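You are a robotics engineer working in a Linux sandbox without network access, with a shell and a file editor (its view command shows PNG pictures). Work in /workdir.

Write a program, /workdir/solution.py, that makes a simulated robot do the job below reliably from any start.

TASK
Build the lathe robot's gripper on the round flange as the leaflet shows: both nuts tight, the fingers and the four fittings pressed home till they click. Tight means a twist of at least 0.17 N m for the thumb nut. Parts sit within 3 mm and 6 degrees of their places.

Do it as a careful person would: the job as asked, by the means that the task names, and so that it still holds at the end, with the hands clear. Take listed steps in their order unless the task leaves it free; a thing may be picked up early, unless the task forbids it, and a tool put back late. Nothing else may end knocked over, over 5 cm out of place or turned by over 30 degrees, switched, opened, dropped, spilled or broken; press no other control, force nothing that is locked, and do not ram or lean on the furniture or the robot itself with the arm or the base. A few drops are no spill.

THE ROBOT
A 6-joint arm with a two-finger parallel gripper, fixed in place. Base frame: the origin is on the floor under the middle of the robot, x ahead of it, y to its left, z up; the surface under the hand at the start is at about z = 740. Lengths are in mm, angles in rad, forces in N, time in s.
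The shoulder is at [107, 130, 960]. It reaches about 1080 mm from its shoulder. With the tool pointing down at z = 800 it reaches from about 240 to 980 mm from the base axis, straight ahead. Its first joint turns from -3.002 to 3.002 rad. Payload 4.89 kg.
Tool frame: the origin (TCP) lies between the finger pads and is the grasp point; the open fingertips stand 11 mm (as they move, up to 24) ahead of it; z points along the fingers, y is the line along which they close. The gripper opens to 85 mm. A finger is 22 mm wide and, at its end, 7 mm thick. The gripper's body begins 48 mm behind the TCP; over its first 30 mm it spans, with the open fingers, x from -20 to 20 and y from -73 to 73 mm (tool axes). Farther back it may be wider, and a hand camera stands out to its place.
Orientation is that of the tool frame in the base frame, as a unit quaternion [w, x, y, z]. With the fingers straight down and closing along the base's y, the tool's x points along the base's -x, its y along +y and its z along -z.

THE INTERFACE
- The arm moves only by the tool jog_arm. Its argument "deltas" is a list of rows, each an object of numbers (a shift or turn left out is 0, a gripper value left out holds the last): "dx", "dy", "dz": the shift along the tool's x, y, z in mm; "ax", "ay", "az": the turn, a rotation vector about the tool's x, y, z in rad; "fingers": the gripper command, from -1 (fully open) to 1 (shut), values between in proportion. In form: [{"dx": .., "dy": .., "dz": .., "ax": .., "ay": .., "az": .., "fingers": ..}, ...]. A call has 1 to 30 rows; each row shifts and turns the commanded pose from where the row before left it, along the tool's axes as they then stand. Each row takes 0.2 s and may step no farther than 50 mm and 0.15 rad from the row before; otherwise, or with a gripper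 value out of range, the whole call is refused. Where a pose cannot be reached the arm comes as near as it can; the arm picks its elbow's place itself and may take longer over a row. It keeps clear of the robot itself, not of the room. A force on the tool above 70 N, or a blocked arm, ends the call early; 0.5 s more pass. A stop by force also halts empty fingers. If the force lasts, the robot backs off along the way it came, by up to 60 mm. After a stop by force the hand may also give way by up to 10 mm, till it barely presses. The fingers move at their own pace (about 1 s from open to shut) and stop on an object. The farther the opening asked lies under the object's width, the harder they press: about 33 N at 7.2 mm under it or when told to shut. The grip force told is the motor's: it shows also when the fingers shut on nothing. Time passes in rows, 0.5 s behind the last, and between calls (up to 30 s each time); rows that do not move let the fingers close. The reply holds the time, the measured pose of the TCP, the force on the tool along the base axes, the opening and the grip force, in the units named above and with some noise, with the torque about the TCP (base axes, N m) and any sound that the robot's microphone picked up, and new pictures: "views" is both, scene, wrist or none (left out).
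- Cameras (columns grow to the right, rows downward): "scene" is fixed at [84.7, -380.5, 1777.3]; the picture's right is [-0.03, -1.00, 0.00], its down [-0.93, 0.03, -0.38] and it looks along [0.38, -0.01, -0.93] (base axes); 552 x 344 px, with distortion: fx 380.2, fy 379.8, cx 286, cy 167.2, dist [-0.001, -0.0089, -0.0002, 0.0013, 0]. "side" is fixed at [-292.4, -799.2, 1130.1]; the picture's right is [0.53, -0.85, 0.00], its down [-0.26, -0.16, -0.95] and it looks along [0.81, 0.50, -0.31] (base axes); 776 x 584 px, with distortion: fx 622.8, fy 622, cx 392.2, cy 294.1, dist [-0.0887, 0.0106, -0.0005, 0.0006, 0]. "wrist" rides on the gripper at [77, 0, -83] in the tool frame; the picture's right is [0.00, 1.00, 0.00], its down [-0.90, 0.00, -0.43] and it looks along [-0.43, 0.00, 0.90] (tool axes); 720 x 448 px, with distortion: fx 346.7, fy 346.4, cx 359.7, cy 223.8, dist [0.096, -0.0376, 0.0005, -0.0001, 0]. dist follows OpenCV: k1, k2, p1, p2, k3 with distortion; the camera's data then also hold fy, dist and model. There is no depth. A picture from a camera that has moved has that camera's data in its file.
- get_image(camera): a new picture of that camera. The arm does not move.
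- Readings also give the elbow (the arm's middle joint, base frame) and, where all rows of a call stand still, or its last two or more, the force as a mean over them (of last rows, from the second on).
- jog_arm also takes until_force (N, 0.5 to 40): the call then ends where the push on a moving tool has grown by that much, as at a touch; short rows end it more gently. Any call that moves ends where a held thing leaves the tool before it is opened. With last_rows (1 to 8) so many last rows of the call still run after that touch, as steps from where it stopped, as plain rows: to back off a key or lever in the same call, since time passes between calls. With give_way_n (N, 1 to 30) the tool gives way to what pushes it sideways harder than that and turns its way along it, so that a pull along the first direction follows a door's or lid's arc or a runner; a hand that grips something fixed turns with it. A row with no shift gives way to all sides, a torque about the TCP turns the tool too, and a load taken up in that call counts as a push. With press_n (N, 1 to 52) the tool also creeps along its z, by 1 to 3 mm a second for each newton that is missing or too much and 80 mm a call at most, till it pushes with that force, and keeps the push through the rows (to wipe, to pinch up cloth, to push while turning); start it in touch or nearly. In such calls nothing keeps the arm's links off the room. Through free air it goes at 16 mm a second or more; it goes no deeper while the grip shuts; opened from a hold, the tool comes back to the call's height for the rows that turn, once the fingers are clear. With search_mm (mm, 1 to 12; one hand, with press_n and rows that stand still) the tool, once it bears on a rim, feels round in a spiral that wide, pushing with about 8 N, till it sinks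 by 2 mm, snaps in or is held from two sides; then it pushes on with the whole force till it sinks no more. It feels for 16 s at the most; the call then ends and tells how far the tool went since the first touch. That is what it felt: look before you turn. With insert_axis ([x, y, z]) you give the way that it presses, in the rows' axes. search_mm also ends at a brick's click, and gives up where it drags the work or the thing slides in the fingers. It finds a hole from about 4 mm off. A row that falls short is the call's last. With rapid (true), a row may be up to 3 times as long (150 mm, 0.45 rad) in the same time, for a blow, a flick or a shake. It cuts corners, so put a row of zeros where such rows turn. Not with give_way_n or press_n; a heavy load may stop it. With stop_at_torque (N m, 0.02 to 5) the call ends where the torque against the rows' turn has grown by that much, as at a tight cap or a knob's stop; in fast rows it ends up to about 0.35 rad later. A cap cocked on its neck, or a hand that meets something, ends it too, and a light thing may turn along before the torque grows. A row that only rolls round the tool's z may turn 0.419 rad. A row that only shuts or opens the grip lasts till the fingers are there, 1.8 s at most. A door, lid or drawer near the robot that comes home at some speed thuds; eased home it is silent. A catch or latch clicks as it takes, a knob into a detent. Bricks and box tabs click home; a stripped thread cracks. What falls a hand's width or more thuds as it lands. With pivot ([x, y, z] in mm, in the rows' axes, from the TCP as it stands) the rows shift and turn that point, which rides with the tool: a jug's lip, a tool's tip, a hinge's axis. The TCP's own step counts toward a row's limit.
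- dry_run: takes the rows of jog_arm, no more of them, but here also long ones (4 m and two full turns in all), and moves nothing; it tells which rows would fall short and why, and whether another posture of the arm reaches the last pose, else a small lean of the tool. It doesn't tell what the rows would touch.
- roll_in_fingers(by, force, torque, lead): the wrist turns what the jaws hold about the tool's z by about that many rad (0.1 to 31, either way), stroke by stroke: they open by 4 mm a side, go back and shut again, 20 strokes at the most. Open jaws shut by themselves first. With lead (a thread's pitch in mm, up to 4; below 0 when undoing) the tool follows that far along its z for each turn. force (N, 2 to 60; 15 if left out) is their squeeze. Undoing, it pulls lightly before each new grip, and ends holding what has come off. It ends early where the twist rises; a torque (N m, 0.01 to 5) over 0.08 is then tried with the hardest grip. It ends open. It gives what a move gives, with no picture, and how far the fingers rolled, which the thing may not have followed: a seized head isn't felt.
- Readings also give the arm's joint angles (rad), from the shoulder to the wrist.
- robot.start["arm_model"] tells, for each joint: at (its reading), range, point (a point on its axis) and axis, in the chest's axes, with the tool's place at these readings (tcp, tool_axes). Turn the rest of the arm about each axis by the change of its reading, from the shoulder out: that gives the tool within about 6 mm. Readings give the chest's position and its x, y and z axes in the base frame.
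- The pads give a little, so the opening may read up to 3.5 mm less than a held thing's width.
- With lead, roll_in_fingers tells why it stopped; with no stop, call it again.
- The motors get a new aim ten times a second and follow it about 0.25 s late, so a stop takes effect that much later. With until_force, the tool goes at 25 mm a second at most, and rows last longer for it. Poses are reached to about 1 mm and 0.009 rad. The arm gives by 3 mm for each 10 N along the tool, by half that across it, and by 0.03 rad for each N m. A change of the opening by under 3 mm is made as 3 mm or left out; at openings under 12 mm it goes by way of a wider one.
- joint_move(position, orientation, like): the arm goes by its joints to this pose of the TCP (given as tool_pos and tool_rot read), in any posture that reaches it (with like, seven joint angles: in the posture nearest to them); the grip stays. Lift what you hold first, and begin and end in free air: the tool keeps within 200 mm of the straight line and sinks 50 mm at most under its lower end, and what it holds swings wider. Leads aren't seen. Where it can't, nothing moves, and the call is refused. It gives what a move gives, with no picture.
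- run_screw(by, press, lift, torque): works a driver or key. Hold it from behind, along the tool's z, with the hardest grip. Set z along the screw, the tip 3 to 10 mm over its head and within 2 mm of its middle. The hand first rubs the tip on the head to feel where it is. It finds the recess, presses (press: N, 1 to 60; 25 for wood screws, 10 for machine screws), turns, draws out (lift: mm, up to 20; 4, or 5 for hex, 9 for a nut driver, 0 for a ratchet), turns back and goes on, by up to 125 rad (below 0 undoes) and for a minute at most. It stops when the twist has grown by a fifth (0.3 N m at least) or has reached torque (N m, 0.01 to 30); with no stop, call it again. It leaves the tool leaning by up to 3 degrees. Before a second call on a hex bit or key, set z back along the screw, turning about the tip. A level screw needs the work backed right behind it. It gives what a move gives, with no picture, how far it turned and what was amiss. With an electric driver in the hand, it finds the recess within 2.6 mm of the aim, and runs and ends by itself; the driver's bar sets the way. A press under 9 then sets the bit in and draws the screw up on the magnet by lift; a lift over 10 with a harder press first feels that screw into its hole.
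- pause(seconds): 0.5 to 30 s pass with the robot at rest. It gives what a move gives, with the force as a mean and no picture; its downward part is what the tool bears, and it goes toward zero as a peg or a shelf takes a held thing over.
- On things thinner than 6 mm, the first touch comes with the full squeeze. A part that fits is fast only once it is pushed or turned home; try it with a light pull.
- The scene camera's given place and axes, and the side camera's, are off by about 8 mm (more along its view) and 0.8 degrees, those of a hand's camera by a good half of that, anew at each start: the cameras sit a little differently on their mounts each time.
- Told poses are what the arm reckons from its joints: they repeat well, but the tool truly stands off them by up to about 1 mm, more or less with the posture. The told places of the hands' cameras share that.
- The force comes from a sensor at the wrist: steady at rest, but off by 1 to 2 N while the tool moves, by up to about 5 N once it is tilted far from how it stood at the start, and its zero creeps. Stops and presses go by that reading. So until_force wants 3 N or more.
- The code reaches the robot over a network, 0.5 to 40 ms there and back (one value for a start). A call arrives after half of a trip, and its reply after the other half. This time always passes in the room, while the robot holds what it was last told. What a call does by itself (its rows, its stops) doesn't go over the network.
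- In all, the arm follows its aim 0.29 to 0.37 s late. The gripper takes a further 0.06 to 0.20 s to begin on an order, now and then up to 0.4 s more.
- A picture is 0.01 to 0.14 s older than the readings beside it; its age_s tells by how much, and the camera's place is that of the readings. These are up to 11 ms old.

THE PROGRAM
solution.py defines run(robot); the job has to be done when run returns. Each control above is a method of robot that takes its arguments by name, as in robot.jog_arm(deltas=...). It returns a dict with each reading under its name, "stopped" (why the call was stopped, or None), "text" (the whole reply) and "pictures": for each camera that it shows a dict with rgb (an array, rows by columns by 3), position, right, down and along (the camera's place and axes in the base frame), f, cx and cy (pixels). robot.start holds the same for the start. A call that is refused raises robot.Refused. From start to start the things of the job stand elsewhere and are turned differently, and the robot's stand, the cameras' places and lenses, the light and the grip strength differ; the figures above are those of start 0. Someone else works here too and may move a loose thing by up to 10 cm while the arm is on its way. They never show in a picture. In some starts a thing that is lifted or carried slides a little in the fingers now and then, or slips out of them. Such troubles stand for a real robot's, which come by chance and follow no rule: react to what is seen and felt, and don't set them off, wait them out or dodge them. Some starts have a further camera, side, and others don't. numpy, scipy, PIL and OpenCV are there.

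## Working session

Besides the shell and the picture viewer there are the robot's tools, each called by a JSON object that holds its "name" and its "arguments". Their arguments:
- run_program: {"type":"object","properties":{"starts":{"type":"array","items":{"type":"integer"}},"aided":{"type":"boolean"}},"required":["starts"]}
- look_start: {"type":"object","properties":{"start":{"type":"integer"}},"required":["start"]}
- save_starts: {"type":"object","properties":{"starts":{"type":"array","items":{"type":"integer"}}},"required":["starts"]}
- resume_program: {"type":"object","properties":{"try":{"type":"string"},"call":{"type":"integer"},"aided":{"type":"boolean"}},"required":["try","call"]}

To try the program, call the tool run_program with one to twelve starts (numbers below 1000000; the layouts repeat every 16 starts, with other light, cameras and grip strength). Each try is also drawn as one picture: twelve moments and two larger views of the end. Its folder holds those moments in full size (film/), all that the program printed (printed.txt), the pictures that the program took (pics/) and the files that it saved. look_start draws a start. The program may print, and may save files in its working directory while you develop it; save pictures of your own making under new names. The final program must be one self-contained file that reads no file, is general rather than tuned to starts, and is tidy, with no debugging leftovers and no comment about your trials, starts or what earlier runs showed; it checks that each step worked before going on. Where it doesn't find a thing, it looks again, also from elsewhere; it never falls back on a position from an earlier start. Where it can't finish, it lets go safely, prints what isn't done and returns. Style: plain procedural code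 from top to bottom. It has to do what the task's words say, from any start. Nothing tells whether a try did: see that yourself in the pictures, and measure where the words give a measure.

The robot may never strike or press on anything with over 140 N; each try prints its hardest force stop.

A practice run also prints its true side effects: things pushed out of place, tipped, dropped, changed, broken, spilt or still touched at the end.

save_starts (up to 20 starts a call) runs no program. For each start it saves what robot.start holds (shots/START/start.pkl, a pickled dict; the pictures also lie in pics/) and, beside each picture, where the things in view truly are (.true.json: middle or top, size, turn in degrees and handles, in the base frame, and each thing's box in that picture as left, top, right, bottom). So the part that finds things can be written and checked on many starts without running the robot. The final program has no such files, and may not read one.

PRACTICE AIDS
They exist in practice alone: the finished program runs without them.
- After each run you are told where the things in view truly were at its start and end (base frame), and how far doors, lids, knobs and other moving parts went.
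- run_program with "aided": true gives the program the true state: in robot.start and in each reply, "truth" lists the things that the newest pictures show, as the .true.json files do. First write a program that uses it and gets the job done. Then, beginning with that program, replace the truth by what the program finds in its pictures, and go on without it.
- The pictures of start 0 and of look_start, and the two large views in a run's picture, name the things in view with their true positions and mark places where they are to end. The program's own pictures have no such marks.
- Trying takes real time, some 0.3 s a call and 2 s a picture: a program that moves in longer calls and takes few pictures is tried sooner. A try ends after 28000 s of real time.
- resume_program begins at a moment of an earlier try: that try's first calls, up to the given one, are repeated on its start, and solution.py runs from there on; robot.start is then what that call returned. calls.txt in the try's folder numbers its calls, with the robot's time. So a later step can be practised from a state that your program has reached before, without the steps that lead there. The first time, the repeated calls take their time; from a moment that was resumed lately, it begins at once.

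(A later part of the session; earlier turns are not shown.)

```bash
cd /workdir; cat src/e_arm.py src/f_find.py
```

```text
# ---------------------------------------------------------------- the arm's reach and its room to move

def posture(T):
    """For a tool pose: the first and last joint's angles, the arm's stretch, and its joints from the hand to the elbow."""
    wrist = apply(T, [0, 0, -242])
    away = wrist - S['shoulder']
    first = np.arctan2(away[1], away[0]) - np.arcsin(min(1.0, 134 / norm(away[:2])))
    side = np.array([-np.sin(first), np.cos(first), 0])
    across = np.cross(T[:3, 2], side)
    bend = wrist - 100 * across / norm(across)
    arm = bend - 134 * side - S['shoulder']
    stretch = norm(arm)
    along = (stretch ** 2 + 425 ** 2 - 392 ** 2) / (2 * stretch)
    elbow = S['shoulder'] + (along * arm + np.sqrt(max(425 ** 2 - along ** 2, 0)) * np.cross(arm, side)) / stretch
    joints = [apply(T, [0, 0, -125]), wrist, bend, bend - 127 * side, elbow]
    return first, np.arctan2(T[:3, 0] @ side, T[:3, 1] @ side), stretch, joints


def reachable(T):
    """Whether the arm gets to a pose. Far round to the right it would meet the post on its own stand."""
    first, last, stretch, _ = posture(T)
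    return np.interp(stretch, [200, 300, 550, 700], [-1.68, -1.85, -1.88, -2.0]) < first < 2.9 and abs(last) < 2.95 and 200 < stretch < 802


def drawn_in(T):
    """The pose, moved toward the robot as far as the arm's length calls for."""
    inward = (S['shoulder'] - T[:3, 3]) * [1, 1, 0]
    for _ in range(150):
        if posture(T)[2] < 802:
            break
        T = frame(3 * inward / norm(inward)) @ T
    return T


def obstacles(but=None):
    return np.vstack([cloud_of(t['kind'], t['pose']) for t in S['things'] if t is not but])


def box_gap(points, middles, halves):
    d = abs(points[:, None] - middles) - halves
    return (norm(np.maximum(d, 0), axis=2) + np.minimum(d.max(2), 0)).min(initial=99)


def room(T, width, points):
    """The least gap between these points and the hand and arm, with the tool at this pose."""
    local = apply(inv(T), points)
    gap = box_gap(local[(abs(local - [20, 0, -60]) < 125).all(1)], *hand_boxes(width))
    joints = posture(T)[3]
    high = points[points[:, 2] > min(j[2] for j in joints) - 100]
    for a, b in zip(joints, joints[1:]):
        s = np.clip((high - a) @ (b - a) / norm(b - a) ** 2, 0, 1)
        gap = min(gap, norm(high - a - s[:, None] * (b - a), axis=1).min(initial=999) - 62)
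    return gap


def lowest(T, width):
    """The height of the hand's lowest point over the table."""
    middles, halves = hand_boxes(width)
    hand = (apply(T, middles)[:, 2] - halves @ abs(T[2, :3])).min()
    return min(hand, min(j[2] for j in posture(T)[3]) - 75) - S['table']


def part_room(kind, pose, points):
    """The least gap between these points and the box round a part."""
    low, high = SHAPES[kind]['cloud'].min(0), SHAPES[kind]['cloud'].max(0)
    local = apply(inv(pose), points)
    return box_gap(local[(abs(local) < 160).all(1)], (low + high)[None] / 2, (high - low)[None] / 2)


def between(A, B):
    """Poses from one to another, a row apart, with the hand turning the way that its last joint allows."""
    ends = []
    for T in (A, B):
        first, last = posture(T)[:2]
        lean = swing(-UP, T[:3, 2])
        level = turn(-lean) @ T[:3, :3]
        ends.append(np.r_[T[:3, 3], lean, first - last + wrap(np.arctan2(-level[1, 0], -level[0, 0]) - first + last)])
    step = ends[1] - ends[0]
    count = int(max(norm(step[:3]) / 40, (norm(step[3:6]) + abs(step[6])) / 0.135) + 0.999)
    return [frame(p[:3], turn(p[3:6]) @ pointing_down(p[6])) for p in np.linspace(*ends, count + 1)[1:]]


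def route(goal):
    """A way to the goal: up, across and down, as low as there is room. A load, which may slide or fall, is raised late."""
    start, points, held = S['aim'], obstacles(), S['held']
    level, sag = (start[2, 3], held['grip']['reach'] / 2) if held else (max(start[2, 3], goal[2, 3]), 0)

    def gap(T, slide=0):
        free = min(room(T, S['opening'], points), lowest(T, S['opening']))
        if held:
            pose = raised(T @ held['pose'], -slide)
            free = min(free, part_room(held['kind'], pose, points) - 3, cloud_of(held['kind'], pose)[:, 2].min() - S['table'])
        return free

    def chain(corners):
        return [T for a, b in zip(corners, corners[1:]) for T in between(a, b)]

    first, last = (raised(T, level - T[2, 3]) for T in (start, goal))
    front = frame([*apply(S['flange'], [0, -80, 0])[:2], level], goal[:3, :3])
    best, leeways = (-99, None), [max(0, 14 - gap(T)) for T in (start, goal)]
    for corners in ([first, last], [first, front, last]):
        poses, lifts = [first] + chain(corners), [0]
        for T in poses:
            lifts.append(next((h for h in range(lifts[-1], 300, 10) if gap(drawn_in(raised(T, h)), sag) > 12), lifts[-1]))
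        top = max(lifts[-1], goal[2, 3] - level)
        poses = [drawn_in(raised(T, h if held else top)) for T, h in zip(poses, lifts[2:-1] + [top, top])]
        up, across, down = between(start, poses[0]), chain(poses), between(poses[-1], goal)
        least = min([gap(T) + leeways[0] for T in up] + [gap(T) for T in across] + [gap(T) + leeways[1] for T in down], default=99)
        best = max(best, (least, (up, across, down)), key=lambda b: b[0])
        if least > 9:
            break
    if best[0] < 3:
        raise Trouble('there is no free way for the arm')
    return best[1]


# ---------------------------------------------------------------- moving

GIVE = np.array([0.15, 0.15, 0.4])  # mm for each newton


def heard(reply):
    S['reply'] = reply
    S['clicks'] += any(line.startswith('heard') and 'snap' in line for line in reply['text'].splitlines())
    log('   ', reply['t'], tool_pose()[:3, 3].round(1), reply['wrist_force'], reply['grip_width'], (reply['stopped'] or '')[:60], extra(reply))  #DEV
    return reply


def tool_pose():
    w, x, y, z = S['reply']['tool_rot']
    return frame(S['reply']['tool_pos'], Rotation.from_quat([x, y, z, w]).as_matrix())


def jog(poses, **options):
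    """Run through the poses. Returns why the arm stopped early, or None."""
    for i in range(0, len(poses), 30):
        rows = []
        for T in poses[i:i + 30]:
            step = inv(S['aim']) @ T
            rows.append(dict(zip(('dx', 'dy', 'dz', 'ax', 'ay', 'az'), map(float, np.r_[step[:3, 3], turn_of(step[:3, :3])]))))
            S['aim'] = T
        reply = heard(S['robot'].jog_arm(deltas=rows, **options))
        miss = inv(S['aim']) @ tool_pose()
        if reply['stopped'] or 'press_n' in options or norm(miss[:3, 3]) > 2 or norm(turn_of(miss[:3, :3])) > 0.03:
            S['aim'] = frame(-GIVE * reply['wrist_force']) @ tool_pose()
        if S['held'] and (reply['grip_width'] < S['opening'] - 5 or 'left the tool' in (reply['stopped'] or '')):
            raise Slipped
        if reply['stopped'] or (norm(miss[:3, 3]) > 9 and 'press_n' not in options):
            return reply['stopped'] or 'the arm fell short'
    return None


def move(goal, **options):
    return jog(between(S['aim'], goal), **options)


def travel(goal):
    """Go to a pose by a free way. With a load, or after a stop, the hand comes down by touch and stays short of what it meets."""
    for again in (False, True, True):
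        up, across, down = route(goal)
        wary = dict(until_force=6) if again or S['held'] else {}
        if not jog(up) and not jog(across, **(wary if again else {})):
            if not jog(down, **wary):
                return
            if wary:
                log('TOUCHED ON THE WAY DOWN')  #DEV
                move(drawn_in(raised(tool_pose(), 20)))
                return
        log('STOPPED ON THE WAY')  #DEV
        move(drawn_in(raised(tool_pose(), 60)))
    raise Trouble('the arm was stopped on its way')


def settle(goal, **options):
    """Go to a pose nearby, and take out what the arm misses it by. Returns why the arm stopped early, or None."""
    stopped = move(goal, **options)
    for _ in range(0 if stopped else 3):
        now = tool_pose()
        shift, twist = goal[:3, 3] - now[:3, 3], turn_of(goal[:3, :3] @ now[:3, :3].T)
        shift, twist = shift * (abs(shift) > 0.65), twist * (abs(twist) > 0.006)
        if not shift.any() and not twist.any():
            break
        S['aim'] = frame(goal[:3, 3] - shift, turn(-twist) @ goal[:3, :3])
        move(goal)
    return stopped


def open_to(width):
    S['opening'] = float(np.clip(width, 0, 85))
    heard(S['robot'].jog_arm(deltas=[dict(fingers=1 - S['opening'] / 42.5)]))


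def photo():
    view = make_view(S['robot'].get_image(camera='wrist')['pictures']['wrist'], S['reply']['grip_width'])
    view['tool'], view['stand'] = view['told'] @ inv(S['mount']), S['aim']
    keep(view)  #DEV
    return view


def looking(point, heading, elevation, distance):
    """The tool's pose at which the hand camera has this point in the middle of its picture."""
    slant = np.radians(elevation) - np.arcsin(S['mount'][2, 2])
    aim = frame(point, pointing_down(heading) @ turn([0, slant, 0]))
    return aim @ frame(-S['mount'][:3, 3] - distance * S['mount'][:3, 2])


def look_at(point, heading, elevation=70, distance=200):
    """Take a picture of a place, from the free and reachable stand that is nearest to the one asked for, if there is one."""
    points = obstacles()
    stands = [(abs(dh) + abs(de) / 40 + dd / 80, looking(point, heading + dh, elevation + de, distance + dd))
              for dh in np.arange(-3, 3.1, 0.5) for de in (0, -12, 12, -24, -36) for dd in (0, 40, 90, 160)]
    for _, T in sorted(stands, key=lambda s: s[0]):
        if reachable(T) and T[2, 2] < -0.75 and room(T, S['opening'], points) > 18 and lowest(T, S['opening']) > 55:
            travel(T)
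            break
    return photo()


def outward(point):
    return np.arctan2(*(point - S['shoulder'])[1::-1])


# ---------------------------------------------------------------- getting to know the table

# Places that the hand camera is aimed at, in the flange's frame: for its calibration (with heading, elevation and distance),
# and to see the whole table.
ROUND_FLANGE = ((-130, 0, 0, 65, 250), (130, 0, 0, 65, 250), (0, 0, 0, 45, 240), (0, 0, 1.6, 65, 240),
                (0, -30, 1.6, 90, 240), (0, -30, -1.6, 90, 240), (0, 0, -1.6, 65, 240))
OVER_TABLE = ((0, -100), (-350, -90), (-400, 160), (-150, 150), (150, 150), (400, 160), (370, -90))


def find_flange():
    """The flange's rough pose and a view of it from above. While no camera shows it, the arm swings aside."""
    start, pictures, shoulder = S['aim'], S['reply']['pictures'], frame(S['shoulder'])
    for angle in (0, 0.5, -0.5, 1.0, -1.0):
        if angle:
            move(shoulder @ upright(0, 0, 0, angle) @ inv(shoulder) @ start)
            pictures = {name: S['robot'].get_image(camera=name)['pictures'][name] for name in pictures}
        for picture in pictures.values():
            flange = spot_flange(make_view(picture))
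            if flange is not None:
                move(drawn_in(looking(flange[:3, 3], yaw_of(flange) + np.pi / 2, 90, 345)))
                view = photo()
                flange = spot_flange(view)
                if flange is not None:
                    return flange, view
    raise Trouble('the flange was not found')


def get_bearings():
    """Calibrate the hand camera on the flange, then find the leaflet and the parts."""
    flange, view = find_flange()
    views = [view]
    for x, y, heading, elevation, distance in ROUND_FLANGE:
        move(drawn_in(looking(apply(flange, [x, y, 0]), yaw_of(flange) + np.pi / 2 + heading, elevation, distance)))
        views.append(photo())
    S['flange'], S['correction'], found = calibrate(views, flange)
    log('calibrated', S['flange'][:3, 3], S['correction'][:3, 3], found)  #DEV
    if found < 0.4:
        raise Trouble('the flange could not be measured')
    S['table'] = S['flange'][2, 3] - FLANGE_HEIGHT
    views = [make_view(v['picture'], v['width']) for v in views]
    steel = apply(S['flange'], circle(60, 0))
    S['white'] = np.median(np.vstack([chroma(sample(v['rgb'], project(v, v['cam'], steel)[None]))[0] for v in views]), 0)
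    note_fixtures(views)
    open_to(0)
    wide = [look_over(x, y) for x, y in OVER_TABLE]
    note_fixtures(views + wide)
    note_table(views + wide)
    take_stock(views[:1] + wide)
    S['survey'] = [remembered(view) for view in wide]
    log_things()  #DEV


def note_fixtures(views):
    poses = dict(flange=S['flange'], leaflet=find_leaflet(views))
    S['things'] = [dict(kind=kind, pose=pose, fixed=True) for kind, pose in poses.items() if pose is not None]


def look_over(x, y, heading=0.0, elevation=80, distance=340):
    return look_at(apply(S['flange'], [x, y, -FLANGE_HEIGHT]), yaw_of(S['flange']) + np.pi / 2 + heading, elevation, distance)


def overview():
    """Three pictures of the work from all round, to tell later what has fallen on it."""
    memories = []
    for heading in (-1.9, 0, 1.9):
        point = apply(S['flange'], [-50 * np.sin(heading), 50 * np.cos(heading), 40])
        memories.append(remembered(look_at(point, yaw_of(S['flange']) + np.pi / 2 + heading, 54, 330)))
    return memories


def look_again(memory):
    travel(memory['stand'])
    return photo()


def standing(thing):
    return thing['pose'][2, 2] > 0.9995


def measure(kind, spot, least=0.42, views=()):
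    """Look at a spot from three sides for a part in any pose. If it fits well enough it is noted as a stray, and returned."""
    views = [*views] + [look_at(spot, outward(spot) + heading, 68, 290 if kind in PLATES else 200) for heading in (1.9, 0, -1.9)]
    pose, found = any_pose(kind, views, spot)
    show('any', kind, views, pose, found, pose[2, 2])  #DEV
    thing = dict(kind=kind, pose=pose, mark=found, stray=True, fresh=True)
    if found < least + 0.06 * (kind in PLATES) or any(norm(middle_of(t) - middle_of(thing)) < 6 for t in loose()):
        return None
    lean = frame([0, 0, 0], turn(swing(pose[:3, 2], UP)))
    if lean[2, 2] > (0.9997 if kind in PLATES else 0.998):
        thing['pose'] = frame(middle_of(thing)) @ lean @ frame(-middle_of(thing)) @ pose
    S['things'].append(thing)
    return thing


def look_on_work(kind):
    """Compare the work with how it looked before this step. Returns the part of this kind that has fallen on it, or None."""
    views = [look_again(memory) for memory in S['overview']]
    for spot in changed_on_work(kind, S['overview'], views):
        log('work', kind, [v['n'] for v in views])  #DEV
        thing = measure(kind, spot, views=views)
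        if thing:
            return thing
    return None


def patch_spots(kind, view):
    """The places of the patches in a part's colour that no part lying flat explains."""
    return [ground(view, middle, S['table'] + 15)[0] for _, middle, area in patches(view, PARTS[kind][1])
            if area > (1000 if kind in PLATES else 150)]


def look_into(kind, spots, checked):
    """Look closely for a missing part at those of these spots that have not been checked yet."""
    for spot in spots:
        if missing(kind) and all(norm(spot - other) > 20 for other in checked):
            checked.append(spot)
            measure(kind, spot)


def look_round(kind, spot):
    """Look over the surroundings of a spot, from more sides while a part of this kind is missing."""
    views = []
    for heading in (0, 1.6, -1.6):
        if missing(kind):
            views.append(look_at(spot, outward(spot) + heading, 80, 290))
            review(views)
    if views:
        look_into(kind, patch_spots(kind, views[0]), [])


def inspect(thing):
    """Look closely at where a thing was last seen, and from more sides if it is not plainly there. Returns the views."""
    spot = middle_of(thing)
    if thing.get('stray'):
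        if not thing.pop('fresh', False):
            forget(thing)
            measure(thing['kind'], spot)
        return []
    views = [look_at(spot, outward(spot), 62, 190)]
    review(views, thing)
    seen = nearest(None, spot, 30)
    if not seen:
        look_round(thing['kind'], spot)
    elif seen['mark'] < 0.55 or seen['kind'] != thing['kind'] or not standing(seen):
        views.append(look_at(spot, outward(spot) + 1.4, 78, 200))
        review(views, seen)
        seen = nearest(None, spot, 30)
        if seen and seen['mark'] < 0.46 and not seen.get('stray'):
            forget(seen)
            if not any(measure(kind, middle_of(seen), seen['mark'] + 0.13) for kind in PARTS
                       if missing(kind) and PARTS[kind][1] == PARTS[seen['kind']][1]):
                S['things'].append(seen)
    return views


def locate(kind, near):
    """A part of this kind that has just been seen from close by, and those views. A missing part is searched for first."""
    stands = [(x, y, *way) for way in ((1.2, 85, 300), (-1.2, 60, 300), (0, 55, 260), (3.1, 88, 260)) for x, y in OVER_TABLE]
    survey, checked, work_seen = list(S['survey']), [], False
    for _ in range(80):
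        suspects = [t for t in loose() if PARTS[t['kind']][1] == PARTS[kind][1] and t['mark'] < (0.55 if len(stands) > 14 else 2)
                    and all(norm(middle_of(t) - spot) > 30 for spot in checked)]
        if not missing(kind):
            thing = nearest(kind, near)
            views = inspect(thing)
            thing = nearest(kind, middle_of(thing), 30)
            if thing:
                views and show('first', kind, views, thing['pose'], thing['mark'], ranks())  #DEV
                return thing, views
            log('GONE', kind)  #DEV
        elif suspects:
            checked.append(middle_of(suspects[0]))
            inspect(suspects[0])
        elif not work_seen:
            work_seen = True
            look_on_work(kind)
        elif survey:
            view = look_again(survey[0])
            review([view])
            look_into(kind, changed_on_table(survey.pop(0), view), checked)
        elif stands:
            view = look_over(*stands.pop(0))
            review([view])
            look_into(kind, patch_spots(kind, view), checked)
        else:
            break
    raise Trouble('the %s was not found' % kind)
```

```bash
cd /workdir; cat src/g_pick.py
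```

```text
# ---------------------------------------------------------------- choosing a grip

# How a standing part is taken for its seat: the grip's middle along its x, the fingertips' height over its foot, its width there.
GRIPS = {'orange fitting': (0, 27, 14), 'brass nozzle': (0, 30, 12), 'red valve': (0, 24, 16), 'blue valve': (0, 24, 16),
         'spring': (0, 3, 21.5), 'housing': (0, 10, 56), 'piston': (0, 19, 10), 'jaw guide': (0, 6, 56), 'wedge': (0, 9, 24),
         'jaw': (2.3, 21, 16), 'cover': (0, 1.8, 56), 'nut': (0, 21, 22), 'finger': (0, 8, 28), 'pad': (-3.5, 10, 26)}
HOOKS = {'housing': (0, 8), 'jaw guide': (0, 6), 'cover': (24, 4.5)}  # a hole to drag a plate by: its x, and how deep to go


def turns(kind):
    """The turns about its own axis that leave a part looking the same."""
    count = PARTS[kind][2] or 24
    return [upright(0, 0, 0, yaw) for yaw in np.arange(count) * 2 * np.pi / count]


def make_grip(kind, tool, width):
    """A grip: the tool's pose in the part's frame, the part's width, the opening to come with, and how far the fingers reach over it."""
    local = apply(inv(tool), SHAPES[kind]['cloud'])
    reach = fingertip(width) - local[abs(local[:, 0]) < 16, 2].min(initial=fingertip(width))
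    return dict(tool=tool, width=width, opening=width + 9 if width else 0, reach=reach)


def grip_room(pose, grip, points):
    """The room that the hand has at a part in this pose and on its way there; none where the arm does not reach."""
    T = pose @ grip['tool']
    if not (reachable(T) and reachable(backed(T, grip['reach'] + 5))) or lowest(T, grip['width']) < -3:
        return -99
    return min(room(backed(T, d), grip['opening'], points) for d in np.linspace(0, grip['reach'] + 25, 3))


def shuts_on_it_alone(T, width, points):
    """Whether the fingers can shut to a part's width without meeting any of these points of other things."""
    return room(T, width - 1, points) > 0.5


def strain(T):
    """How awkward a pose is for the wrist."""
    away = outward(T[:3, 3])
    return abs(posture(T)[1]) / 3 + 4 * max(0, -T[:2, 2] @ [np.cos(away), np.sin(away)])


def best_seating(kind, seat, grip):
    """Of the turns in which a part may sit, the one that suits the hand best: the room that it leaves, and the part's pose."""
    points = obstacles()
    poses = [seat @ t for t in turns(kind)]
    rooms = [grip_room(raised(pose, DROP.get(kind, 0)), grip, points) for pose in poses]
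    return max(zip(rooms, poses), key=lambda r: min(r[0], 8) - 3 * strain(r[1] @ grip['tool']))


def plan_pick(thing, seat):
    """The grip from above with which a part can go straight to its seat, or None."""
    kind, points = thing['kind'], obstacles(thing)
    x, height, width = GRIPS[kind]
    plans = []
    for heading in (0, np.pi) if PARTS[kind][2] else np.arange(24) * np.pi / 12:
        grip = make_grip(kind, frame([x, 0, height + fingertip(width)], pointing_down(heading)), width)
        gap = grip_room(thing['pose'], grip, points)
        T = thing['pose'] @ grip['tool']
        if gap > 2 and shuts_on_it_alone(T, width, points) and (not PARTS[kind][2] or best_seating(kind, seat, grip)[0] > 0):
            plans.append((min(gap, 12) - 3 * strain(T), grip))
    return max(plans, key=lambda p: p[0])[1] if plans else None


def sections(kind, axes, step):
    """Lines through a part along the y of these axes: their x and z, where they enter and leave, and if a face is square to them."""
    grid = np.dstack(np.meshgrid(*[np.arange(-40, 41) * step] * 2))
    points, (low, high) = grid @ axes[:, ::2].T + UP * SHAPES[kind]['top'] / 2, np.full((2, 81, 81), np.nan)
    for normals, offsets in SHAPES[kind]['hulls']:
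        rate = normals @ axes[:, 1] + 1e-9
        t = (offsets - points @ normals.T) / rate
        enter, leave = t[..., rate < 0].max(-1), t[..., rate > 0].min(-1)
        low, high = np.fmin(low, np.where(enter < leave, enter, np.nan)), np.fmax(high, np.where(enter < leave, leave, np.nan))
    square = np.minimum(*(np.hypot(*np.gradient(side, step)) for side in (low, high))) < 0.27
    return [a[low < high] for a in (grid, low, high, square)]


def pinches(kind):
    """All grips along a part's axes that hold it firmly: the tool's pose in its frame, the width, and how unsure the hold is."""
    step, middle, found = 2 if kind in PLATES else 1, UP * SHAPES[kind]['top'] / 2, []
    weight = mass_centre(kind) - middle
    for axes in [np.roll(np.eye(3), k, 0) for k in range(3 if PARTS[kind][2] else 2)]:
        grid, low, high, square = sections(kind, axes, step)
        for tilt in [turn([0, angle, 0]) for angle in np.radians(np.arange(0, 360, 10))]:
            xz = grid @ tilt[::2, ::2]
            tips = np.array([(x, xz[abs(xz[:, 0] - x) < 11, 1].min(initial=99) + depth)
                             for x in np.arange(-7, 8) * 3 * step for depth in range(4, 27, 2)])
            beside, behind = abs(xz[:, 0] - tips[:, :1]), tips[:, 1:] - xz[:, 1]
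            near = (beside < 12.5) & (behind > -1.5)
            y0, y1 = np.where(near, low, 99).min(1), np.where(near, high, -99).max(1)
            touch = (beside < 10) & (behind > 1) & square & (low < y0[:, None] + 1) & (high > y1[:, None] - 1)
            for i in np.flatnonzero((touch.sum(1) * step ** 2 > 10) & (y1 - y0 < 70)):
                width, lever = y1[i] - y0[i], norm(xz[touch[i]].mean(0) - (weight @ axes @ tilt)[::2])
                tool = frame(middle, axes @ tilt) @ frame([tips[i, 0], y0[i] + width / 2, tips[i, 1] - fingertip(width)])
                doubt = 4 / step / np.sqrt(touch[i].sum()) + lever / 30
                found += [(tool @ upright(0, 0, 0, yaw), width, doubt) for yaw in (0, np.pi)]
    return [np.array(column) for column in zip(*found)]


def grip_costs(ways, plane, least):
    """How poor each grip is while the part lies over this plane: endless where the hand has less than the least gap to it."""
    down = plane[:3] @ ways['tools'][:, :3, :3]
    hand = (ways['boxes'] * np.stack([down, abs(down)], 1)[:, :, None]).sum((1, 3)).max(1)
    gap = -hand - ways['tools'][:, :3, 3] @ plane[:3] - plane[3]
    return np.where((gap > least) & (down[:, 2] > 0.49), 2 - 2 * down[:, 2] + np.maximum(3 - gap, 0) / 4, np.inf)


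def regrips(kind):
    """The ways to turn a part over: its grips, and for each of its faces how many moves it takes to stand it up from there,
    what it costs to set it down there with each grip, and the best grips for the next move."""
    if kind not in S['regrips']:
        ways = S['regrips'][kind] = dict(zip(('tools', 'widths', 'doubts'), pinches(kind)), faces=resting_faces(kind))
        ways['boxes'] = np.array([hand_boxes(width) for width in ways['widths']])
        picks, puts = (np.array([grip_costs(ways, face, least) for face in ways['faces']]) for least in (1.3, -3))
        level = ways['faces'][:, 2]
        moves = np.where((level < -0.999) | ((level > 0.999) & (kind in EITHER_WAY_UP)), 0, np.inf)
        onward = {}
        for count in (1, 2, 3):
            costs = picks + puts[moves < count].min(0) + ways['doubts']
            for face in np.flatnonzero(np.isinf(moves) & (costs.min(1) < np.inf)):
                moves[face], onward[face] = count, [i for i in costs[face].argsort()[:6] if costs[face, i] < np.inf]
        ways.update(moves=moves, puts=puts, onward=onward)
    return S['regrips'][kind]


def free_spots(thing):
    """A few places on the table that are well within reach and have room all round; the best come first."""
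    spots, points = S['spots'], obstacles(thing)
    spots = spots[abs(norm((spots - S['shoulder'])[:, :2], axis=1) - 600) < 190]
    merit = np.minimum(KDTree(points[:, :2]).query(spots[:, :2])[0], 130) - 0.06 * norm(spots - middle_of(thing), axis=1)
    chosen = []
    for spot in spots[np.argsort(-merit)]:
        if len(chosen) < 4 and all(norm(spot - other) > 70 for other in chosen):
            chosen.append(spot)
    return chosen


def plan_place(kind, plane, onward, grip, spots, points):
    """A free place to set a part down on this plane, turned so that the hand can do so and can take it with an onward grip; or None."""
    ways, end = regrips(kind), resting(kind, plane)
    nexts = [make_grip(kind, ways['tools'][i], ways['widths'][i]) for i in onward]
    for spot in spots:
        goals = [upright(*spot, yaw) @ end for yaw in np.arange(24) * np.pi / 12]
        for goal in sorted(goals, key=lambda g: sum(strain(g @ each['tool']) for each in [grip] + nexts[:1])):
            if grip_room(goal, grip, points) > 10 and part_room(kind, goal, points) > 25:
                if not nexts or any(grip_room(goal, each, points) > 10 for each in nexts):
                    return goal
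    return None


def shift_options(thing):
    """The grips and the planes to set a part down on, the best first. The part is stood up if that can be done in one go,
    else brought as near to it as it gets; at worst it is set down leaning, and left to settle."""
    kind, options = thing['kind'], []
    ways = regrips(kind)
    for spin in turns(kind)[:1 if PARTS[kind][2] else 12]:
        pose = thing['pose'] @ spin
        down = -pose[2, :3]
        level = swing(down, UP if kind in EITHER_WAY_UP and down[2] > 0 else -UP)
        leans = [np.r_[d, -(SHAPES[kind]['cloud'] @ d).max()] for d in (turn(level * s) @ down for s in (0.75, 0.5, 0.25, 0))]
        planes = np.vstack([ways['faces'], leans])
        puts = np.vstack([ways['puts'] + 10 * ways['moves'][:, None]] + [grip_costs(ways, d, -3) + 50 + 5 * k for k, d in enumerate(leans)])
        costs = grip_costs(ways, np.r_[down, S['table'] - pose[2, 3]], 1.3) + ways['doubts'] + puts
        options += [(costs[face, i], face, planes[face], i, spin) for i, face in enumerate(costs.argmin(0)) if costs[face, i] < np.inf]
    return [option[1:] for option in sorted(options, key=lambda o: o[0])]


def plan_shift(thing):
    """A grip and a new place for a part, or None. Where it is hemmed in, the fingers come less widely open and with less room."""
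    kind, points, spots = thing['kind'], obstacles(thing), free_spots(thing)
    ways, options, near = regrips(kind), shift_options(thing), points[norm(points - middle_of(thing), axis=1) < 70]
    for spare, least in ((9, 2), (5, 0.8), (4, -0.7)):
        tries = {}
        for face, plane, i, spin in options:
            pose, width = thing['pose'] @ spin, ways['widths'][i]
            T = pose @ ways['tools'][i]
            if tries.get(face, 0) < 30 and reachable(T) and room(T, width + spare, near) > least:
                grip = dict(make_grip(kind, ways['tools'][i], width), opening=width + spare)
                if shuts_on_it_alone(T, width, near) and grip_room(pose, grip, points) > least and room(T, width + 1.5, cloud_of(kind, pose)) > 0:
                    goal, tries[face] = plan_place(kind, plane, ways['onward'].get(face, []), grip, spots, points), tries.get(face, 0) + 1
                    if goal is not None:
                        ways['doubts'] += 0.3 * (abs(ways['tools'] - grip['tool']) < [0.3, 0.3, 0.3, 8]).all((1, 2))
                        return dict(grip, tool=spin @ grip['tool']), goal @ inv(spin)
    return None


def plan_drag(thing):
    """For a plate that cannot be gripped: a hold with a corner of the shut fingertips in its hole, and a shift to free table."""
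    kind, pose, points, plans = thing['kind'], thing['pose'], obstacles(thing), []
    x, depth = HOOKS[kind]
    hooks = [pose @ frame([side * x, 0, SHAPES[kind]['top'] - depth], pointing_down(heading))
             @ frame([-depth / np.tan(2 * tilt), 0, 0], turn([0, tilt, 0])) @ frame([11 * np.sign(tilt), 0, -fingertip(0)])
             for tilt in np.radians((-22, 22, -28, 28, -34, 34, -42, 42)) for heading in np.arange(4) * np.pi / 2 for side in (-1, 1)]
    for T in [T for T in hooks if reachable(raised(T, 30)) and reachable(T) and room(T, 0, points) > 8][:3]:
        least = min(part_room(kind, pose, points) - 1, 20)
        for heading in np.arange(24) * np.pi / 12:
            for length in (30, 60, 90, 120):
                shift = frame([length * np.cos(heading), length * np.sin(heading), 0])
                gap, end = part_room(kind, shift @ pose, points), (shift @ pose)[:3, 3]
                if gap < least or not reachable(shift @ T) or room(shift @ T, 0, points) < 8 or inside_table(end) < 80:
                    break
                plans.append((min(gap, 40) - max(0, norm((end - S['shoulder'])[:2]) - 860) - 10 * strain(T) - length / 20,
                              make_grip(kind, inv(pose) @ T, 0), shift))
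    return max(plans, key=lambda p: p[0])[1:] if plans else None


# ---------------------------------------------------------------- picking up and setting down

def reach_for(thing, grip, views):
    """Look at a part once more from just over it, then slide the fingers in. Returns the part, or None if it is not as it was."""
    kind = thing['kind']
    open_to(grip['opening'])
    travel(drawn_in(backed(thing['pose'] @ grip['tool'], grip['reach'] + 25)))
    view = photo()
    pose, found = fit_on_table(SHAPES[kind], [view], thing['pose'], (5, 3, 2, 2))
    show('last', kind, [view], pose, found, exposed(view, thing))  #DEV
    if found < 0.45 and (thing.get('stray') or exposed(view, thing) < 0.6):
        pose, found = thing['pose'], 1.0
    review(views + [view], None if found > 0.6 else thing)
    thing = nearest(kind, middle_of(thing), 5)
    if thing and found > max(0.35, fit_on_table(SHAPES[kind], [view], thing['pose'], (3, 2))[1] - 0.06):
        thing['pose'] = pose
        if slide_in(pose @ grip['tool'], grip):
            return thing
    log('NOT AS IT WAS', kind)  #DEV
    return None


def slide_in(T, grip):
    """Bring the fingers to their place at a part. Returns whether they got there without meeting anything."""
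    settle(backed(T, grip['reach'] + 4))
    if move(T, until_force=7):
        move(drawn_in(backed(T, grip['reach'] + 25)))
        return False
    settle(T)
    return True


def draw_out(held):
    """A part that lies partly under the flange's rim is drawn out before it is lifted."""
    points = apply(inv(S['flange']), cloud_of(held['kind'], held['source']))
    inmost = points[norm(points[:, :2], axis=1).argmin()]
    under = FLANGE_RADIUS + 3 - norm(inmost[:2])
    if under > 0 and inmost[2] < -10:
        way = frame(S['flange'][:3, :2] @ inmost[:2] * under / norm(inmost[:2]))
        log('DRAW OUT', under)  #DEV
        move(raised(way @ S['aim'], 1.5), until_force=10)
        held['source'] = way @ held['source']


def grasp(thing, grip):
    """Shut the fingers, lift and look. Returns whether the part sits well in the hand; if not, it is left where it was."""
    open_to(0)
    S['opening'] = S['reply']['grip_width']
    if abs(S['opening'] - grip['width']) > 4:
        log('BAD WIDTH', S['opening'])  #DEV
        let_go(grip)
        return False
    forget(thing)
    miss = inv(tool_pose()) @ thing['pose'] @ grip['tool']
    squared = frame([miss[0, 3], np.median(S['off centre'] or [0]), miss[2, 3]], turn([0, turn_of(miss[:3, :3])[1], 0]))
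    held = S['held'] = dict(kind=thing['kind'], pose=squared @ inv(grip['tool']), grip=grip, source=thing['pose'])
    draw_out(held)
    move(drawn_in(raised(S['aim'], 30)))
    if not follow_held(photo()) or norm(apply(held['pose'] @ grip['tool'], [0, 0, 15]) - [0, 0, 15]) > 6:
        log('PUT BACK')  #DEV
        set_down(held['source'])
    return S['held'] is not None


def let_go(grip):
    S['held'] = None
    if norm(S['reply']['wrist_force']) > 4:
        move(tool_pose())
    open_to(grip['opening'])
    move(drawn_in(backed(S['aim'], grip['reach'] + 20)))


def follow_held(view):
    """Bring the held part's pose up to date: it may have slid down or swung between the pads. Returns whether it was seen."""
    held, tool, pads = S['held'], view['tool'], frame([0, 0, fingertip(S['opening']) - 6])
    model = SHAPES[held['kind']]

    def slid(pose, x):
        return frame(-x[0] * UP) @ tool @ pads @ nudge([x[3], x[1], 0, 0, x[2], 0]) @ inv(tool @ pads) @ pose

    def refit(start, stiffness):
        x, found = fit(model, [view], lambda x: [inv(slid(start, x)) @ view['cam']], np.zeros(4), (4, 3, 2, 2), [3, 3, stiffness, 300])
        pose = inv(tool) @ slid(start, x)
        change = inv(pads) @ pose @ inv(held['pose']) @ pads
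        drop = (tool[:3, :3] @ change[:3, 3]) @ -UP
        size = max(drop / 2.5, -drop / 6, norm(turn_of(change[:3, :3])) / 0.07)
        length = seen_edges(model, view, inv(tool @ pose) @ view['cam'])[3].sum()
        return (found - CHANCE) * length * np.interp(size, [0.5, 1.8], [1.55, 1]), found, size, pose

    before, drops, results = tool @ held['pose'], np.arange(-6, held['grip']['reach'], 2), []
    for arcs, stiffness, least in (([0], 1e6, 0), (range(-24, 25, 3), 3, 0.42)):
        starts = [before] + search(model, [view], [slid(before, (drop, 0, arc, 0)) for drop in drops for arc in arcs], 0, 1)[:4]
        results += [r for r in (refit(start, stiffness) for start in starts) if r[1] >= least]
        _, found, size, pose = max(results, key=lambda r: r[0])
        if found > 0.45:
            break
    change = inv(pads) @ pose @ inv(held['pose']) @ pads  #DEV
    show('hand', held['kind'], [view], tool @ pose, found, change[:3, 3].round(1), round(np.degrees(turn_of(change[:3, :3])[1]), 1))  #DEV
    if found > 0.5:
        S['off centre'].append((pose @ held['grip']['tool'])[1, 3])
    if found > 0.33 and size > 1:
        held['pose'] = pose
    held['pose'] = frame([0, np.median(S['off centre'] or [0]) - (held['pose'] @ held['grip']['tool'])[1, 3], 0]) @ held['pose']
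    return found > 0.33


def set_down(goal):
    """Stand the held part on the table, by touch."""
    held = S['held']
    travel(drawn_in(raised(goal @ inv(held['pose']), 25)))
    follow_held(photo())
    T = goal @ inv(held['pose'])
    T = raised(T, max(-1.5, 1 - lowest(T, held['grip']['width'])))
    if not settle(raised(T, 7), until_force=4):
        jog([raised(T, h) for h in np.linspace(6, 0, 7)], until_force=3)
    log('set down at', (inv(goal) @ tool_pose() @ held['pose'])[:3, 3], np.degrees(turn_of((inv(goal) @ tool_pose() @ held['pose'])[:3, :3])))  #DEV
    let_go(held['grip'])
    S['things'].append(dict(kind=held['kind'], pose=goal, mark=1.0))


def shift(thing, views):
    """Move a part to where it is easier to take, standing it up if it lies. Returns whether there was a way to try."""
    plan = plan_shift(thing)
    if plan:
        grip, goal = plan
        log('SHIFT', thing['kind'], grip['width'], (inv(S['flange']) @ goal)[:3, 3], goal[2, 2], np.degrees(np.arccos(-0.9999 * np.array([(p @ grip['tool'])[2, 2] for p in (thing['pose'], goal)]))))  #DEV
        thing = reach_for(thing, grip, views)
        if thing and grasp(thing, grip):
            set_down(goal)
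        return True
    plan = thing['kind'] in PLATES and plan_drag(thing)
    if plan:
        grip, way = plan
        log('DRAG', thing['kind'], way[:3, 3])  #DEV
        thing = reach_for(thing, grip, views)
        if thing:
            move(way @ S['aim'], until_force=25)
            thing['pose'] = tool_pose() @ inv(grip['tool'])
            move(raised(tool_pose(), 30))
    return bool(plan)


def clear_round(thing):
    """Move the nearest loose neighbour of a part out of the way. Returns whether there was one to move."""
    spot = middle_of(thing)
    for other in sorted(loose(), key=lambda t: norm(middle_of(t) - spot)):
        if other is not thing and norm(middle_of(other) - spot) < 140 and plan_shift(other):
            views = inspect(other)
            other = nearest(other['kind'], middle_of(other), 30)
            return other is None or shift(other, views)
    return False


def fetch(kind, seat):
    """Get a part of this kind into the hand, held so that it can go to its seat."""
    for _ in range(12):
        thing, views = locate(kind, seat[:3, 3])
        grip = standing(thing) and plan_pick(thing, seat)
        if grip:
            thing = reach_for(thing, grip, views)
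            if thing and grasp(thing, grip):
                return
        elif not shift(thing, views) and not clear_round(thing):
            break
    raise Trouble('the %s could not be picked up' % kind)
```

```bash
cd /workdir; cat src/h_build.py; cat dev/hooks.py
```

```text
# ---------------------------------------------------------------- putting in place

# The steps in the leaflet's order: the part, its seat on the flange (x, y, z, turn), and how far above it the way in begins.
STEPS = [(kind, (x, y, -12.5, 0), 12.5) for kind, (x, y) in PORTS.items()] + [
    ('spring', (0, 0, 0, 0), 6), ('housing', (0, 0, 0, 0), 76), ('piston', (0, 0, 14, 0), 16), ('jaw guide', (0, 0, 30, 0), 46),
    ('wedge', (0, 0, 36, 0), 18), ('jaw', (21, 0, 36, 0), 18), ('jaw', (-21, 0, 36, np.pi), 18), ('cover', (0, 0, 54, 0), 24),
    ('nut', (52, 0, 62, 0), 14), ('nut', (-52, 0, 62, 0), 14), ('finger', (23.4, 0, 63, 0), 15), ('finger', (-23.4, 0, 63, np.pi), 15),
    ('pad', (17.6, 0, 83, 0), 28), ('pad', (-17.6, 0, 83, np.pi), 28)]
DROP = {'wedge': 9.5}  # the fingers do not fit into the guide, so the wedge slides the last of its way
DOWN = {'wedge': 11, 'nut': 8, 'finger': 5}  # how high over its seat a part may stop and yet be in; 2.5 for the others
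SUNK = {'piston': 12, 'wedge': 15, 'jaw': 16.5, **dict.fromkeys(PORTS, 12.6)}  # how much of a seated part is out of sight
CARRIERS = {'finger': ('jaw', 27), 'pad': ('finger', 15)}  # what a part goes on where that has play, and how much of it is hidden
CLICKING = (*PORTS, 'finger')
TWIST = 0.25  # N m


def built():
    return [t for t in S['things'] if t.get('built')]


def foot_over(seat):
    return (tool_pose() @ S['held']['pose'])[2, 3] - seat[2, 3]


def press(force, **options):
    jog([S['aim']] * 10, press_n=force, insert_axis=list(map(float, -S['aim'][2, :3])), **options)


def upper_part(kind, height):
    """A part's shape without the edges under this height."""
    return dict(SHAPES[kind], edges=SHAPES[kind]['edges'][SHAPES[kind]['edges'][:, 2] >= height])


def drift(model, view, pose):
    """How far a thing on the table stands off its pose, as the view shows it."""
    x, found = fit(model, [view], lambda x: [inv(frame([*x, 0]) @ pose) @ view['cam']], np.zeros(2), (6, 4, 3, 2, 2), 3.0)
    log('  # drift', x, found)  #DEV
    return frame([*x, 0]) if found > 0.3 and norm(x) < 3.5 else np.eye(4)


def line_up(seat, depth):
    """Hold the part over its seat and look at both. Returns the seat as seen from there, or None if the grip is no good."""
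    held = S['held']
    kind = held['kind']
    travel(raised(seat @ inv(held['pose']), depth + 25))
    view = photo()
    if not follow_held(view) or grip_room(raised(seat, DROP.get(kind, 0)), dict(held['grip'], tool=inv(held['pose'])), obstacles()) < -1.5:
        return None
    view['clear'][outline(view, kind, view['tool'] @ held['pose'], 3)] = 0
    if kind in CARRIERS:
        carrier = min([t for t in built() if t['kind'] == CARRIERS[kind][0]], key=lambda t: norm(t['pose'][:2, 3] - seat[:2, 3]))
        return drift(upper_part(*CARRIERS[kind]), view, carrier['pose']) @ seat
    for thing in built():
        view['clear'][outline(view, thing['kind'], thing['pose'], 3)] = 0
    return drift(SHAPES['flange'], view, S['flange']) @ seat


def lower(kind, seat, depth, width):
    """Lower the held part into its seat, feeling round where it catches. Returns whether it went in."""
    T, down = seat @ inv(S['held']['pose']), DOWN.get(kind, 2.5)
    if kind == 'pad':  # it keeps clear of the finger's wall till it is under its top, just over the pin
        depth = 21.5
        move(raised(frame(-2.8 * seat[:3, 0]) @ T, depth + 3), until_force=6)
    settle(raised(T, depth + 3), until_force=6)
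    for again in (False, True):
        if again:
            move(raised(T, foot_over(seat) + 1), until_force=15)
        move(raised(T, DROP.get(kind, -1.5)), until_force=6)
        log('foot', foot_over(seat), (inv(seat) @ tool_pose() @ S['held']['pose'])[:2, 3])  #DEV
        if kind == 'nut':
            press(10)
            move(tool_pose())
        if foot_over(seat) > down:
            press(10, search_mm=width)
            log('searched', foot_over(seat), (inv(seat) @ tool_pose() @ S['held']['pose'])[:2, 3])  #DEV
        if foot_over(seat) < down + (3.5 if kind == 'nut' else 1.2):
            return True
    return False


def click_home(clicks):
    """Press the held part till it clicks; where nothing is heard, a light pull tells whether it is fast."""
    for force in (28, 40):
        press(force)
        if S['clicks'] > clicks:
            return True
    move(tool_pose())
    fast = move(raised(S['aim'], 6), until_force=4)
    log('NO CLICK; fast', fast)  #DEV
    if fast:
        press(28)
    return bool(fast)


def roll(angle, **options):
    S['held'] = None
    reply = heard(S['robot'].roll_in_fingers(by=angle, force=15, lead=float(np.sign(angle)), **options))
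    S['aim'], S['opening'] = tool_pose(), reply['grip_width']
    return reply['stopped'] or ''


def tighten(seat, grip):
    """Run a nut down its stud till it takes the twist. Returns whether it did."""
    T = raised(seat @ grip['tool'], min(foot_over(seat), 6) if S['held'] else 0)
    if norm(swing(T[:3, 2], S['aim'][:3, 2])) > 0.03 or tool_pose()[2, 3] - T[2, 3] > 3:
        S['held'] = None
        open_to(grip['opening'])
        settle(T)
    return any('rose to the torque' in roll(31, torque=TWIST) for _ in range(6))


def put(kind, seat, depth):
    """Bring the held part home and let go of it. Returns whether it is fast; one that does not go in is put back."""
    held = S['held']
    for width in (3, 4, 6):
        seen, clicks = line_up(seat, depth), S['clicks']
        if seen is None:
            break
        if lower(kind, seen, depth, width) and (kind not in CLICKING or click_home(clicks)):
            tight = kind != 'nut' or tighten(seen, held['grip'])
            let_go(held['grip'])
            return tight
        log('RETRY', kind)  #DEV
        move(raised(tool_pose(), max(5, depth + 10 - foot_over(seat))))
    log('PUT BACK', kind)  #DEV
    set_down(held['source'])
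    return False


def part_over(kind, seat):
    """The pose of the part that is seen in or over a seat, or None. A second view is taken unless it is plainly home."""
    model, views = upper_part(kind, SUNK.get(kind, 0)), [photo()]
    for second in (False, True):
        if second:
            views.append(look_at(apply(seat, [0, 0, model['top']]), yaw_of(S['flange']) + np.pi / 2, 60, 170))
        results = []
        for start, bonus in ((seat, 0.12), (search(model, views, [raised(seat, h) for h in range(80)], 1, 1)[0], 0)):
            x, found = fit(model, views, lambda x: [inv(start @ upright(*x[:3], x[3] / 20)) @ v['cam'] for v in views],
                           np.zeros(4), (4, 3, 2, 2), [20, 20, 20, 20 if kind == 'pad' else 1e6])
            results.append((found + bonus, start @ upright(*x[:3], x[3] / 20)))
        found, pose = max(results, key=lambda r: r[0])
        show('done', kind, views, pose, found, (pose - seat)[2, 3].round(1))  #DEV
        if found > 0.44 and (second or (pose - seat)[2, 3] < 3):
            return pose
    return None


def trace(kind, spot, seat):
    """Find a part that has left the hand near a spot. Returns its pose if it has come to stand in or over the seat."""
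    stray = norm((spot - S['flange'][:3, 3])[:2]) < 180 and look_on_work(kind)
    if not stray:
        look_round(kind, np.r_[spot[:2], S['table']])
    elif seat is not None:
        off = apply(inv(seat), middle_of(stray)) - UP * SHAPES[kind]['top'] / 2
        flips = [np.eye(3), turn([np.pi, 0, 0])][:1 + (kind in EITHER_WAY_UP)]
        twist = min(norm(turn_of((inv(seat @ t) @ stray['pose'])[:3, :3] @ flip)) for t in turns(kind) for flip in flips)
        if norm(off[:2]) < 3 and twist < (0.4 if kind == 'spring' else 0.08 if PARTS[kind][2] else 0.2):
            forget(stray)
            return raised(seat, off[2])
    return None


def build_in(kind, seat, depth):
    """One step of the leaflet: fetch a part, bring it home, and see that it is there."""
    S['overview'] = overview()
    grip, pose = None, None
    for _ in range(10):
        try:
            if pose is not None:
                log('TAKE AGAIN', kind)  #DEV
                take_out(dict(kind=kind, pose=pose), grip)
            if not S['held']:
                fetch(kind, seat)
            grip = S['held']['grip']
            seat = best_seating(kind, seat, grip)[1]
            pose, fastened = None, put(kind, seat, depth)
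            if fastened:
                pose = seat if kind in CLICKING else part_over(kind, seat)
            if pose is None and missing(kind):
                pose = trace(kind, seat[:3, 3], seat)
        except Slipped:
            held, spot = S['held'], (tool_pose() @ S['held']['pose'])[:3, 3]
            log('SLIPPED', held['kind'], apply(inv(S['flange']), spot), (inv(S['flange']) @ held['source'])[:3, 3])  #DEV
            let_go(held['grip'])
            pose, fastened = trace(held['kind'], spot, seat if grip and held['kind'] == kind else None), False
            log_things()  #DEV
        home = pose is not None and (pose - seat)[2, 3] < 3.5 and abs(yaw_of(inv(seat) @ pose)) < 0.065
        if home and (fastened or kind not in (*CLICKING, 'nut')):
            S['things'].append(dict(kind=kind, pose=seat, fixed=True, built=True, grip=grip))
            return
    raise Trouble('the %s is not in its place' % kind)


def return_to(thing, grip):
    """Bring the open fingers round a part on the flange. Returns whether they got there."""
    open_to(grip['opening'])
    travel(backed(thing['pose'] @ grip['tool'], grip['reach'] + 20))
    return slide_in(thing['pose'] @ grip['tool'], grip)


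def take_out(thing, grip):
    """Take a part again that is not home in its seat; a nut is undone first."""
    if return_to(thing, grip):
        for _ in range(6 if thing['kind'] == 'nut' else 0):
            stopped = roll(-31)
            thing['pose'] = tool_pose() @ inv(grip['tool'])
            if stopped or S['reply']['grip_force'] > 5:
                break
        grasp(thing, grip)


def try_nut(nut):
    """Tightening the second nut may have eased the first."""
    if not (return_to(nut, nut['grip']) and tighten(nut['pose'], nut['grip'])):
        raise Trouble('a nut did not become tight')
    let_go(nut['grip'])


def stand_clear():
    """Put down what is in the hand, where it came from, and take the hand away from the work."""
    try:
        if S['held']:
            set_down(S['held']['source'])
    except Slipped:
        S['held'] = None
    if 'spots' in S:
        look_over(0, 0, elevation=65, distance=400)


def run(robot):
    chest = np.array(robot.start['chest position'], float)
    S.update({'robot': robot, 'reply': robot.start, 'table': 740.0, 'correction': np.eye(4), 'held': None, 'things': [], 'clicks': 0,
              'off centre': [], 'regrips': {}, 'opening': robot.start['grip_width'], 'shoulder': chest + robot.start['arm_model']['point'][0]})
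    S['aim'] = tool_pose()
    S['mount'] = inv(S['aim']) @ make_view(robot.start['pictures']['wrist'])['told']
    try:
        get_bearings()
        for kind, place, depth in STEPS:
            log('STEP', kind)  #DEV
            build_in(kind, S['flange'] @ upright(*place), depth)
            if [t['kind'] for t in built()[-2:]] == ['nut', 'nut']:
                try_nut(built()[-2])
        print('The gripper is built.')
    except (Trouble, robot.Refused) as trouble:
        log('TROUBLE', trouble)  #DEV
        print('Not done: %s. Still to fit: %s.' % (trouble, ', '.join(step[0] for step in STEPS[len(built()):])))
    except Exception:  #DEV
        import traceback; log(traceback.format_exc()); print('CRASH')  #DEV
    try:
        stand_clear()
    except (Trouble, robot.Refused) as trouble:
        print('The hand could not be taken clear: %s.' % trouble)
    finish_log()  #DEV


import pickle, time, re
np.set_printoptions(suppress=True, precision=2, linewidth=200, legacy='1.25')
LOG = dict(lines=[], tiles=[], n=0, views=[], t0=time.time())
def log(*a):
    LOG['lines'].append(' '.join(str(round(float(x), 2)) if isinstance(x, (float, np.floating)) else str(x) for x in a))
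    with open('log.txt', 'a') as f: f.write(LOG['lines'][-1] + '\n')
def extra(reply):
    known = ('t:', 'tool_pos', 'tool_rot', 'wrist_force', 'torque', 'grip_width', 'grip_force', 'joint angles', 'elbow', 'chest', 'mean force', 'stopped', 'picture', 'wrist', 'scene', 'joints allow')
    return ' | '.join(l for l in reply['text'].split('\n') if l.strip() and not l.strip().lower().startswith(known))[:400]
def log_things():
    for t in S['things']:
        R = inv(S['flange']) @ t['pose']
        log('thing', t['kind'], R[:3, 3].round(1), round(np.degrees(yaw_of(R))), R[2, 2].round(1), t.get('mark', 0.0))
def keep(view):
    LOG['n'] += 1
    view['n'] = LOG['n']
    log('photo', LOG['n'])
    pic = dict(view['picture']); pic['rgb'] = cv2.imencode('.png', pic['rgb'])[1]
    state = {k: S[k] for k in ('table', 'correction', 'mount', 'flange', 'white', 'held', 'opening', 'shoulder', 'aim', 'spots', 'edges', 'off centre') if k in S}
    state['things'] = [{k: v for k, v in t.items() if k != 'view'} for t in S['things']]
    if state.get('held'): state['held'] = {k: v for k, v in state['held'].items() if k != 'view'}
    with open('views.pkl', 'ab') as f: pickle.dump((LOG['n'], pic, view['width'], state), f)
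def show(tag, kind, views, pose, found, *more):
    R = inv(S['flange']) @ pose
    log('  #', tag, kind, views[-1].get('n'), R[:3, 3].round(2), round(np.degrees(yaw_of(R)), 1), 'found', float(found), *more)
    size = 190
    for view in views:
        _, uv, n, _ = seen_edges(SHAPES[kind], view, inv(pose) @ view['cam'])
        if len(uv) < 5: continue
        c = (uv.min(0) + uv.max(0)) / 2; half = (uv.max(0) - uv.min(0)).max() / 2 + 16
        k = size / (2 * half)
        M = np.array([[-k, 0, size / 2 + k * c[0]], [0, -k, size / 2 + k * c[1]]])
        im = cv2.warpAffine(view['rgb'][:, :, ::-1].astype(np.uint8), M, (size, size), flags=cv2.INTER_CUBIC)
        for p in (uv @ M[:, :2].T + M[:, 2])[::2]: cv2.circle(im, (int(p[0] * 16), int(p[1] * 16)), 8, (255, 0, 255), -1, cv2.LINE_AA, 4)
        cv2.putText(im, '%s %s %s %.2f' % (view.get('n'), tag, kind[:6], found), (2, 12), 0, 0.4, (0, 255, 255), 1)
        LOG['tiles'].append(im)
def finish_log():
    log('END', S['reply']['t'], 'real', round(time.time() - LOG['t0']), 'rss', __import__('resource').getrusage(0).ru_maxrss // 1024)
    T = LOG['tiles']
    for i in range(0, len(T), 60):
        ims = T[i:i + 60]
        while len(ims) % 10: ims.append(ims[0] * 0)
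        cv2.imwrite('sheet%d.jpg' % (i // 60), np.vstack([np.hstack(ims[j:j + 10]) for j in range(0, len(ims), 10)]))
def ranks():
    r = S.pop('ranks', [[]])
    return [' '.join('%s/%.1f/%d:%.2f' % (t['kind'][:6], t['pose'][2, 2], np.degrees(yaw_of(t['pose'])), t['mark']) for t in x) for x in r[-3:]]
```

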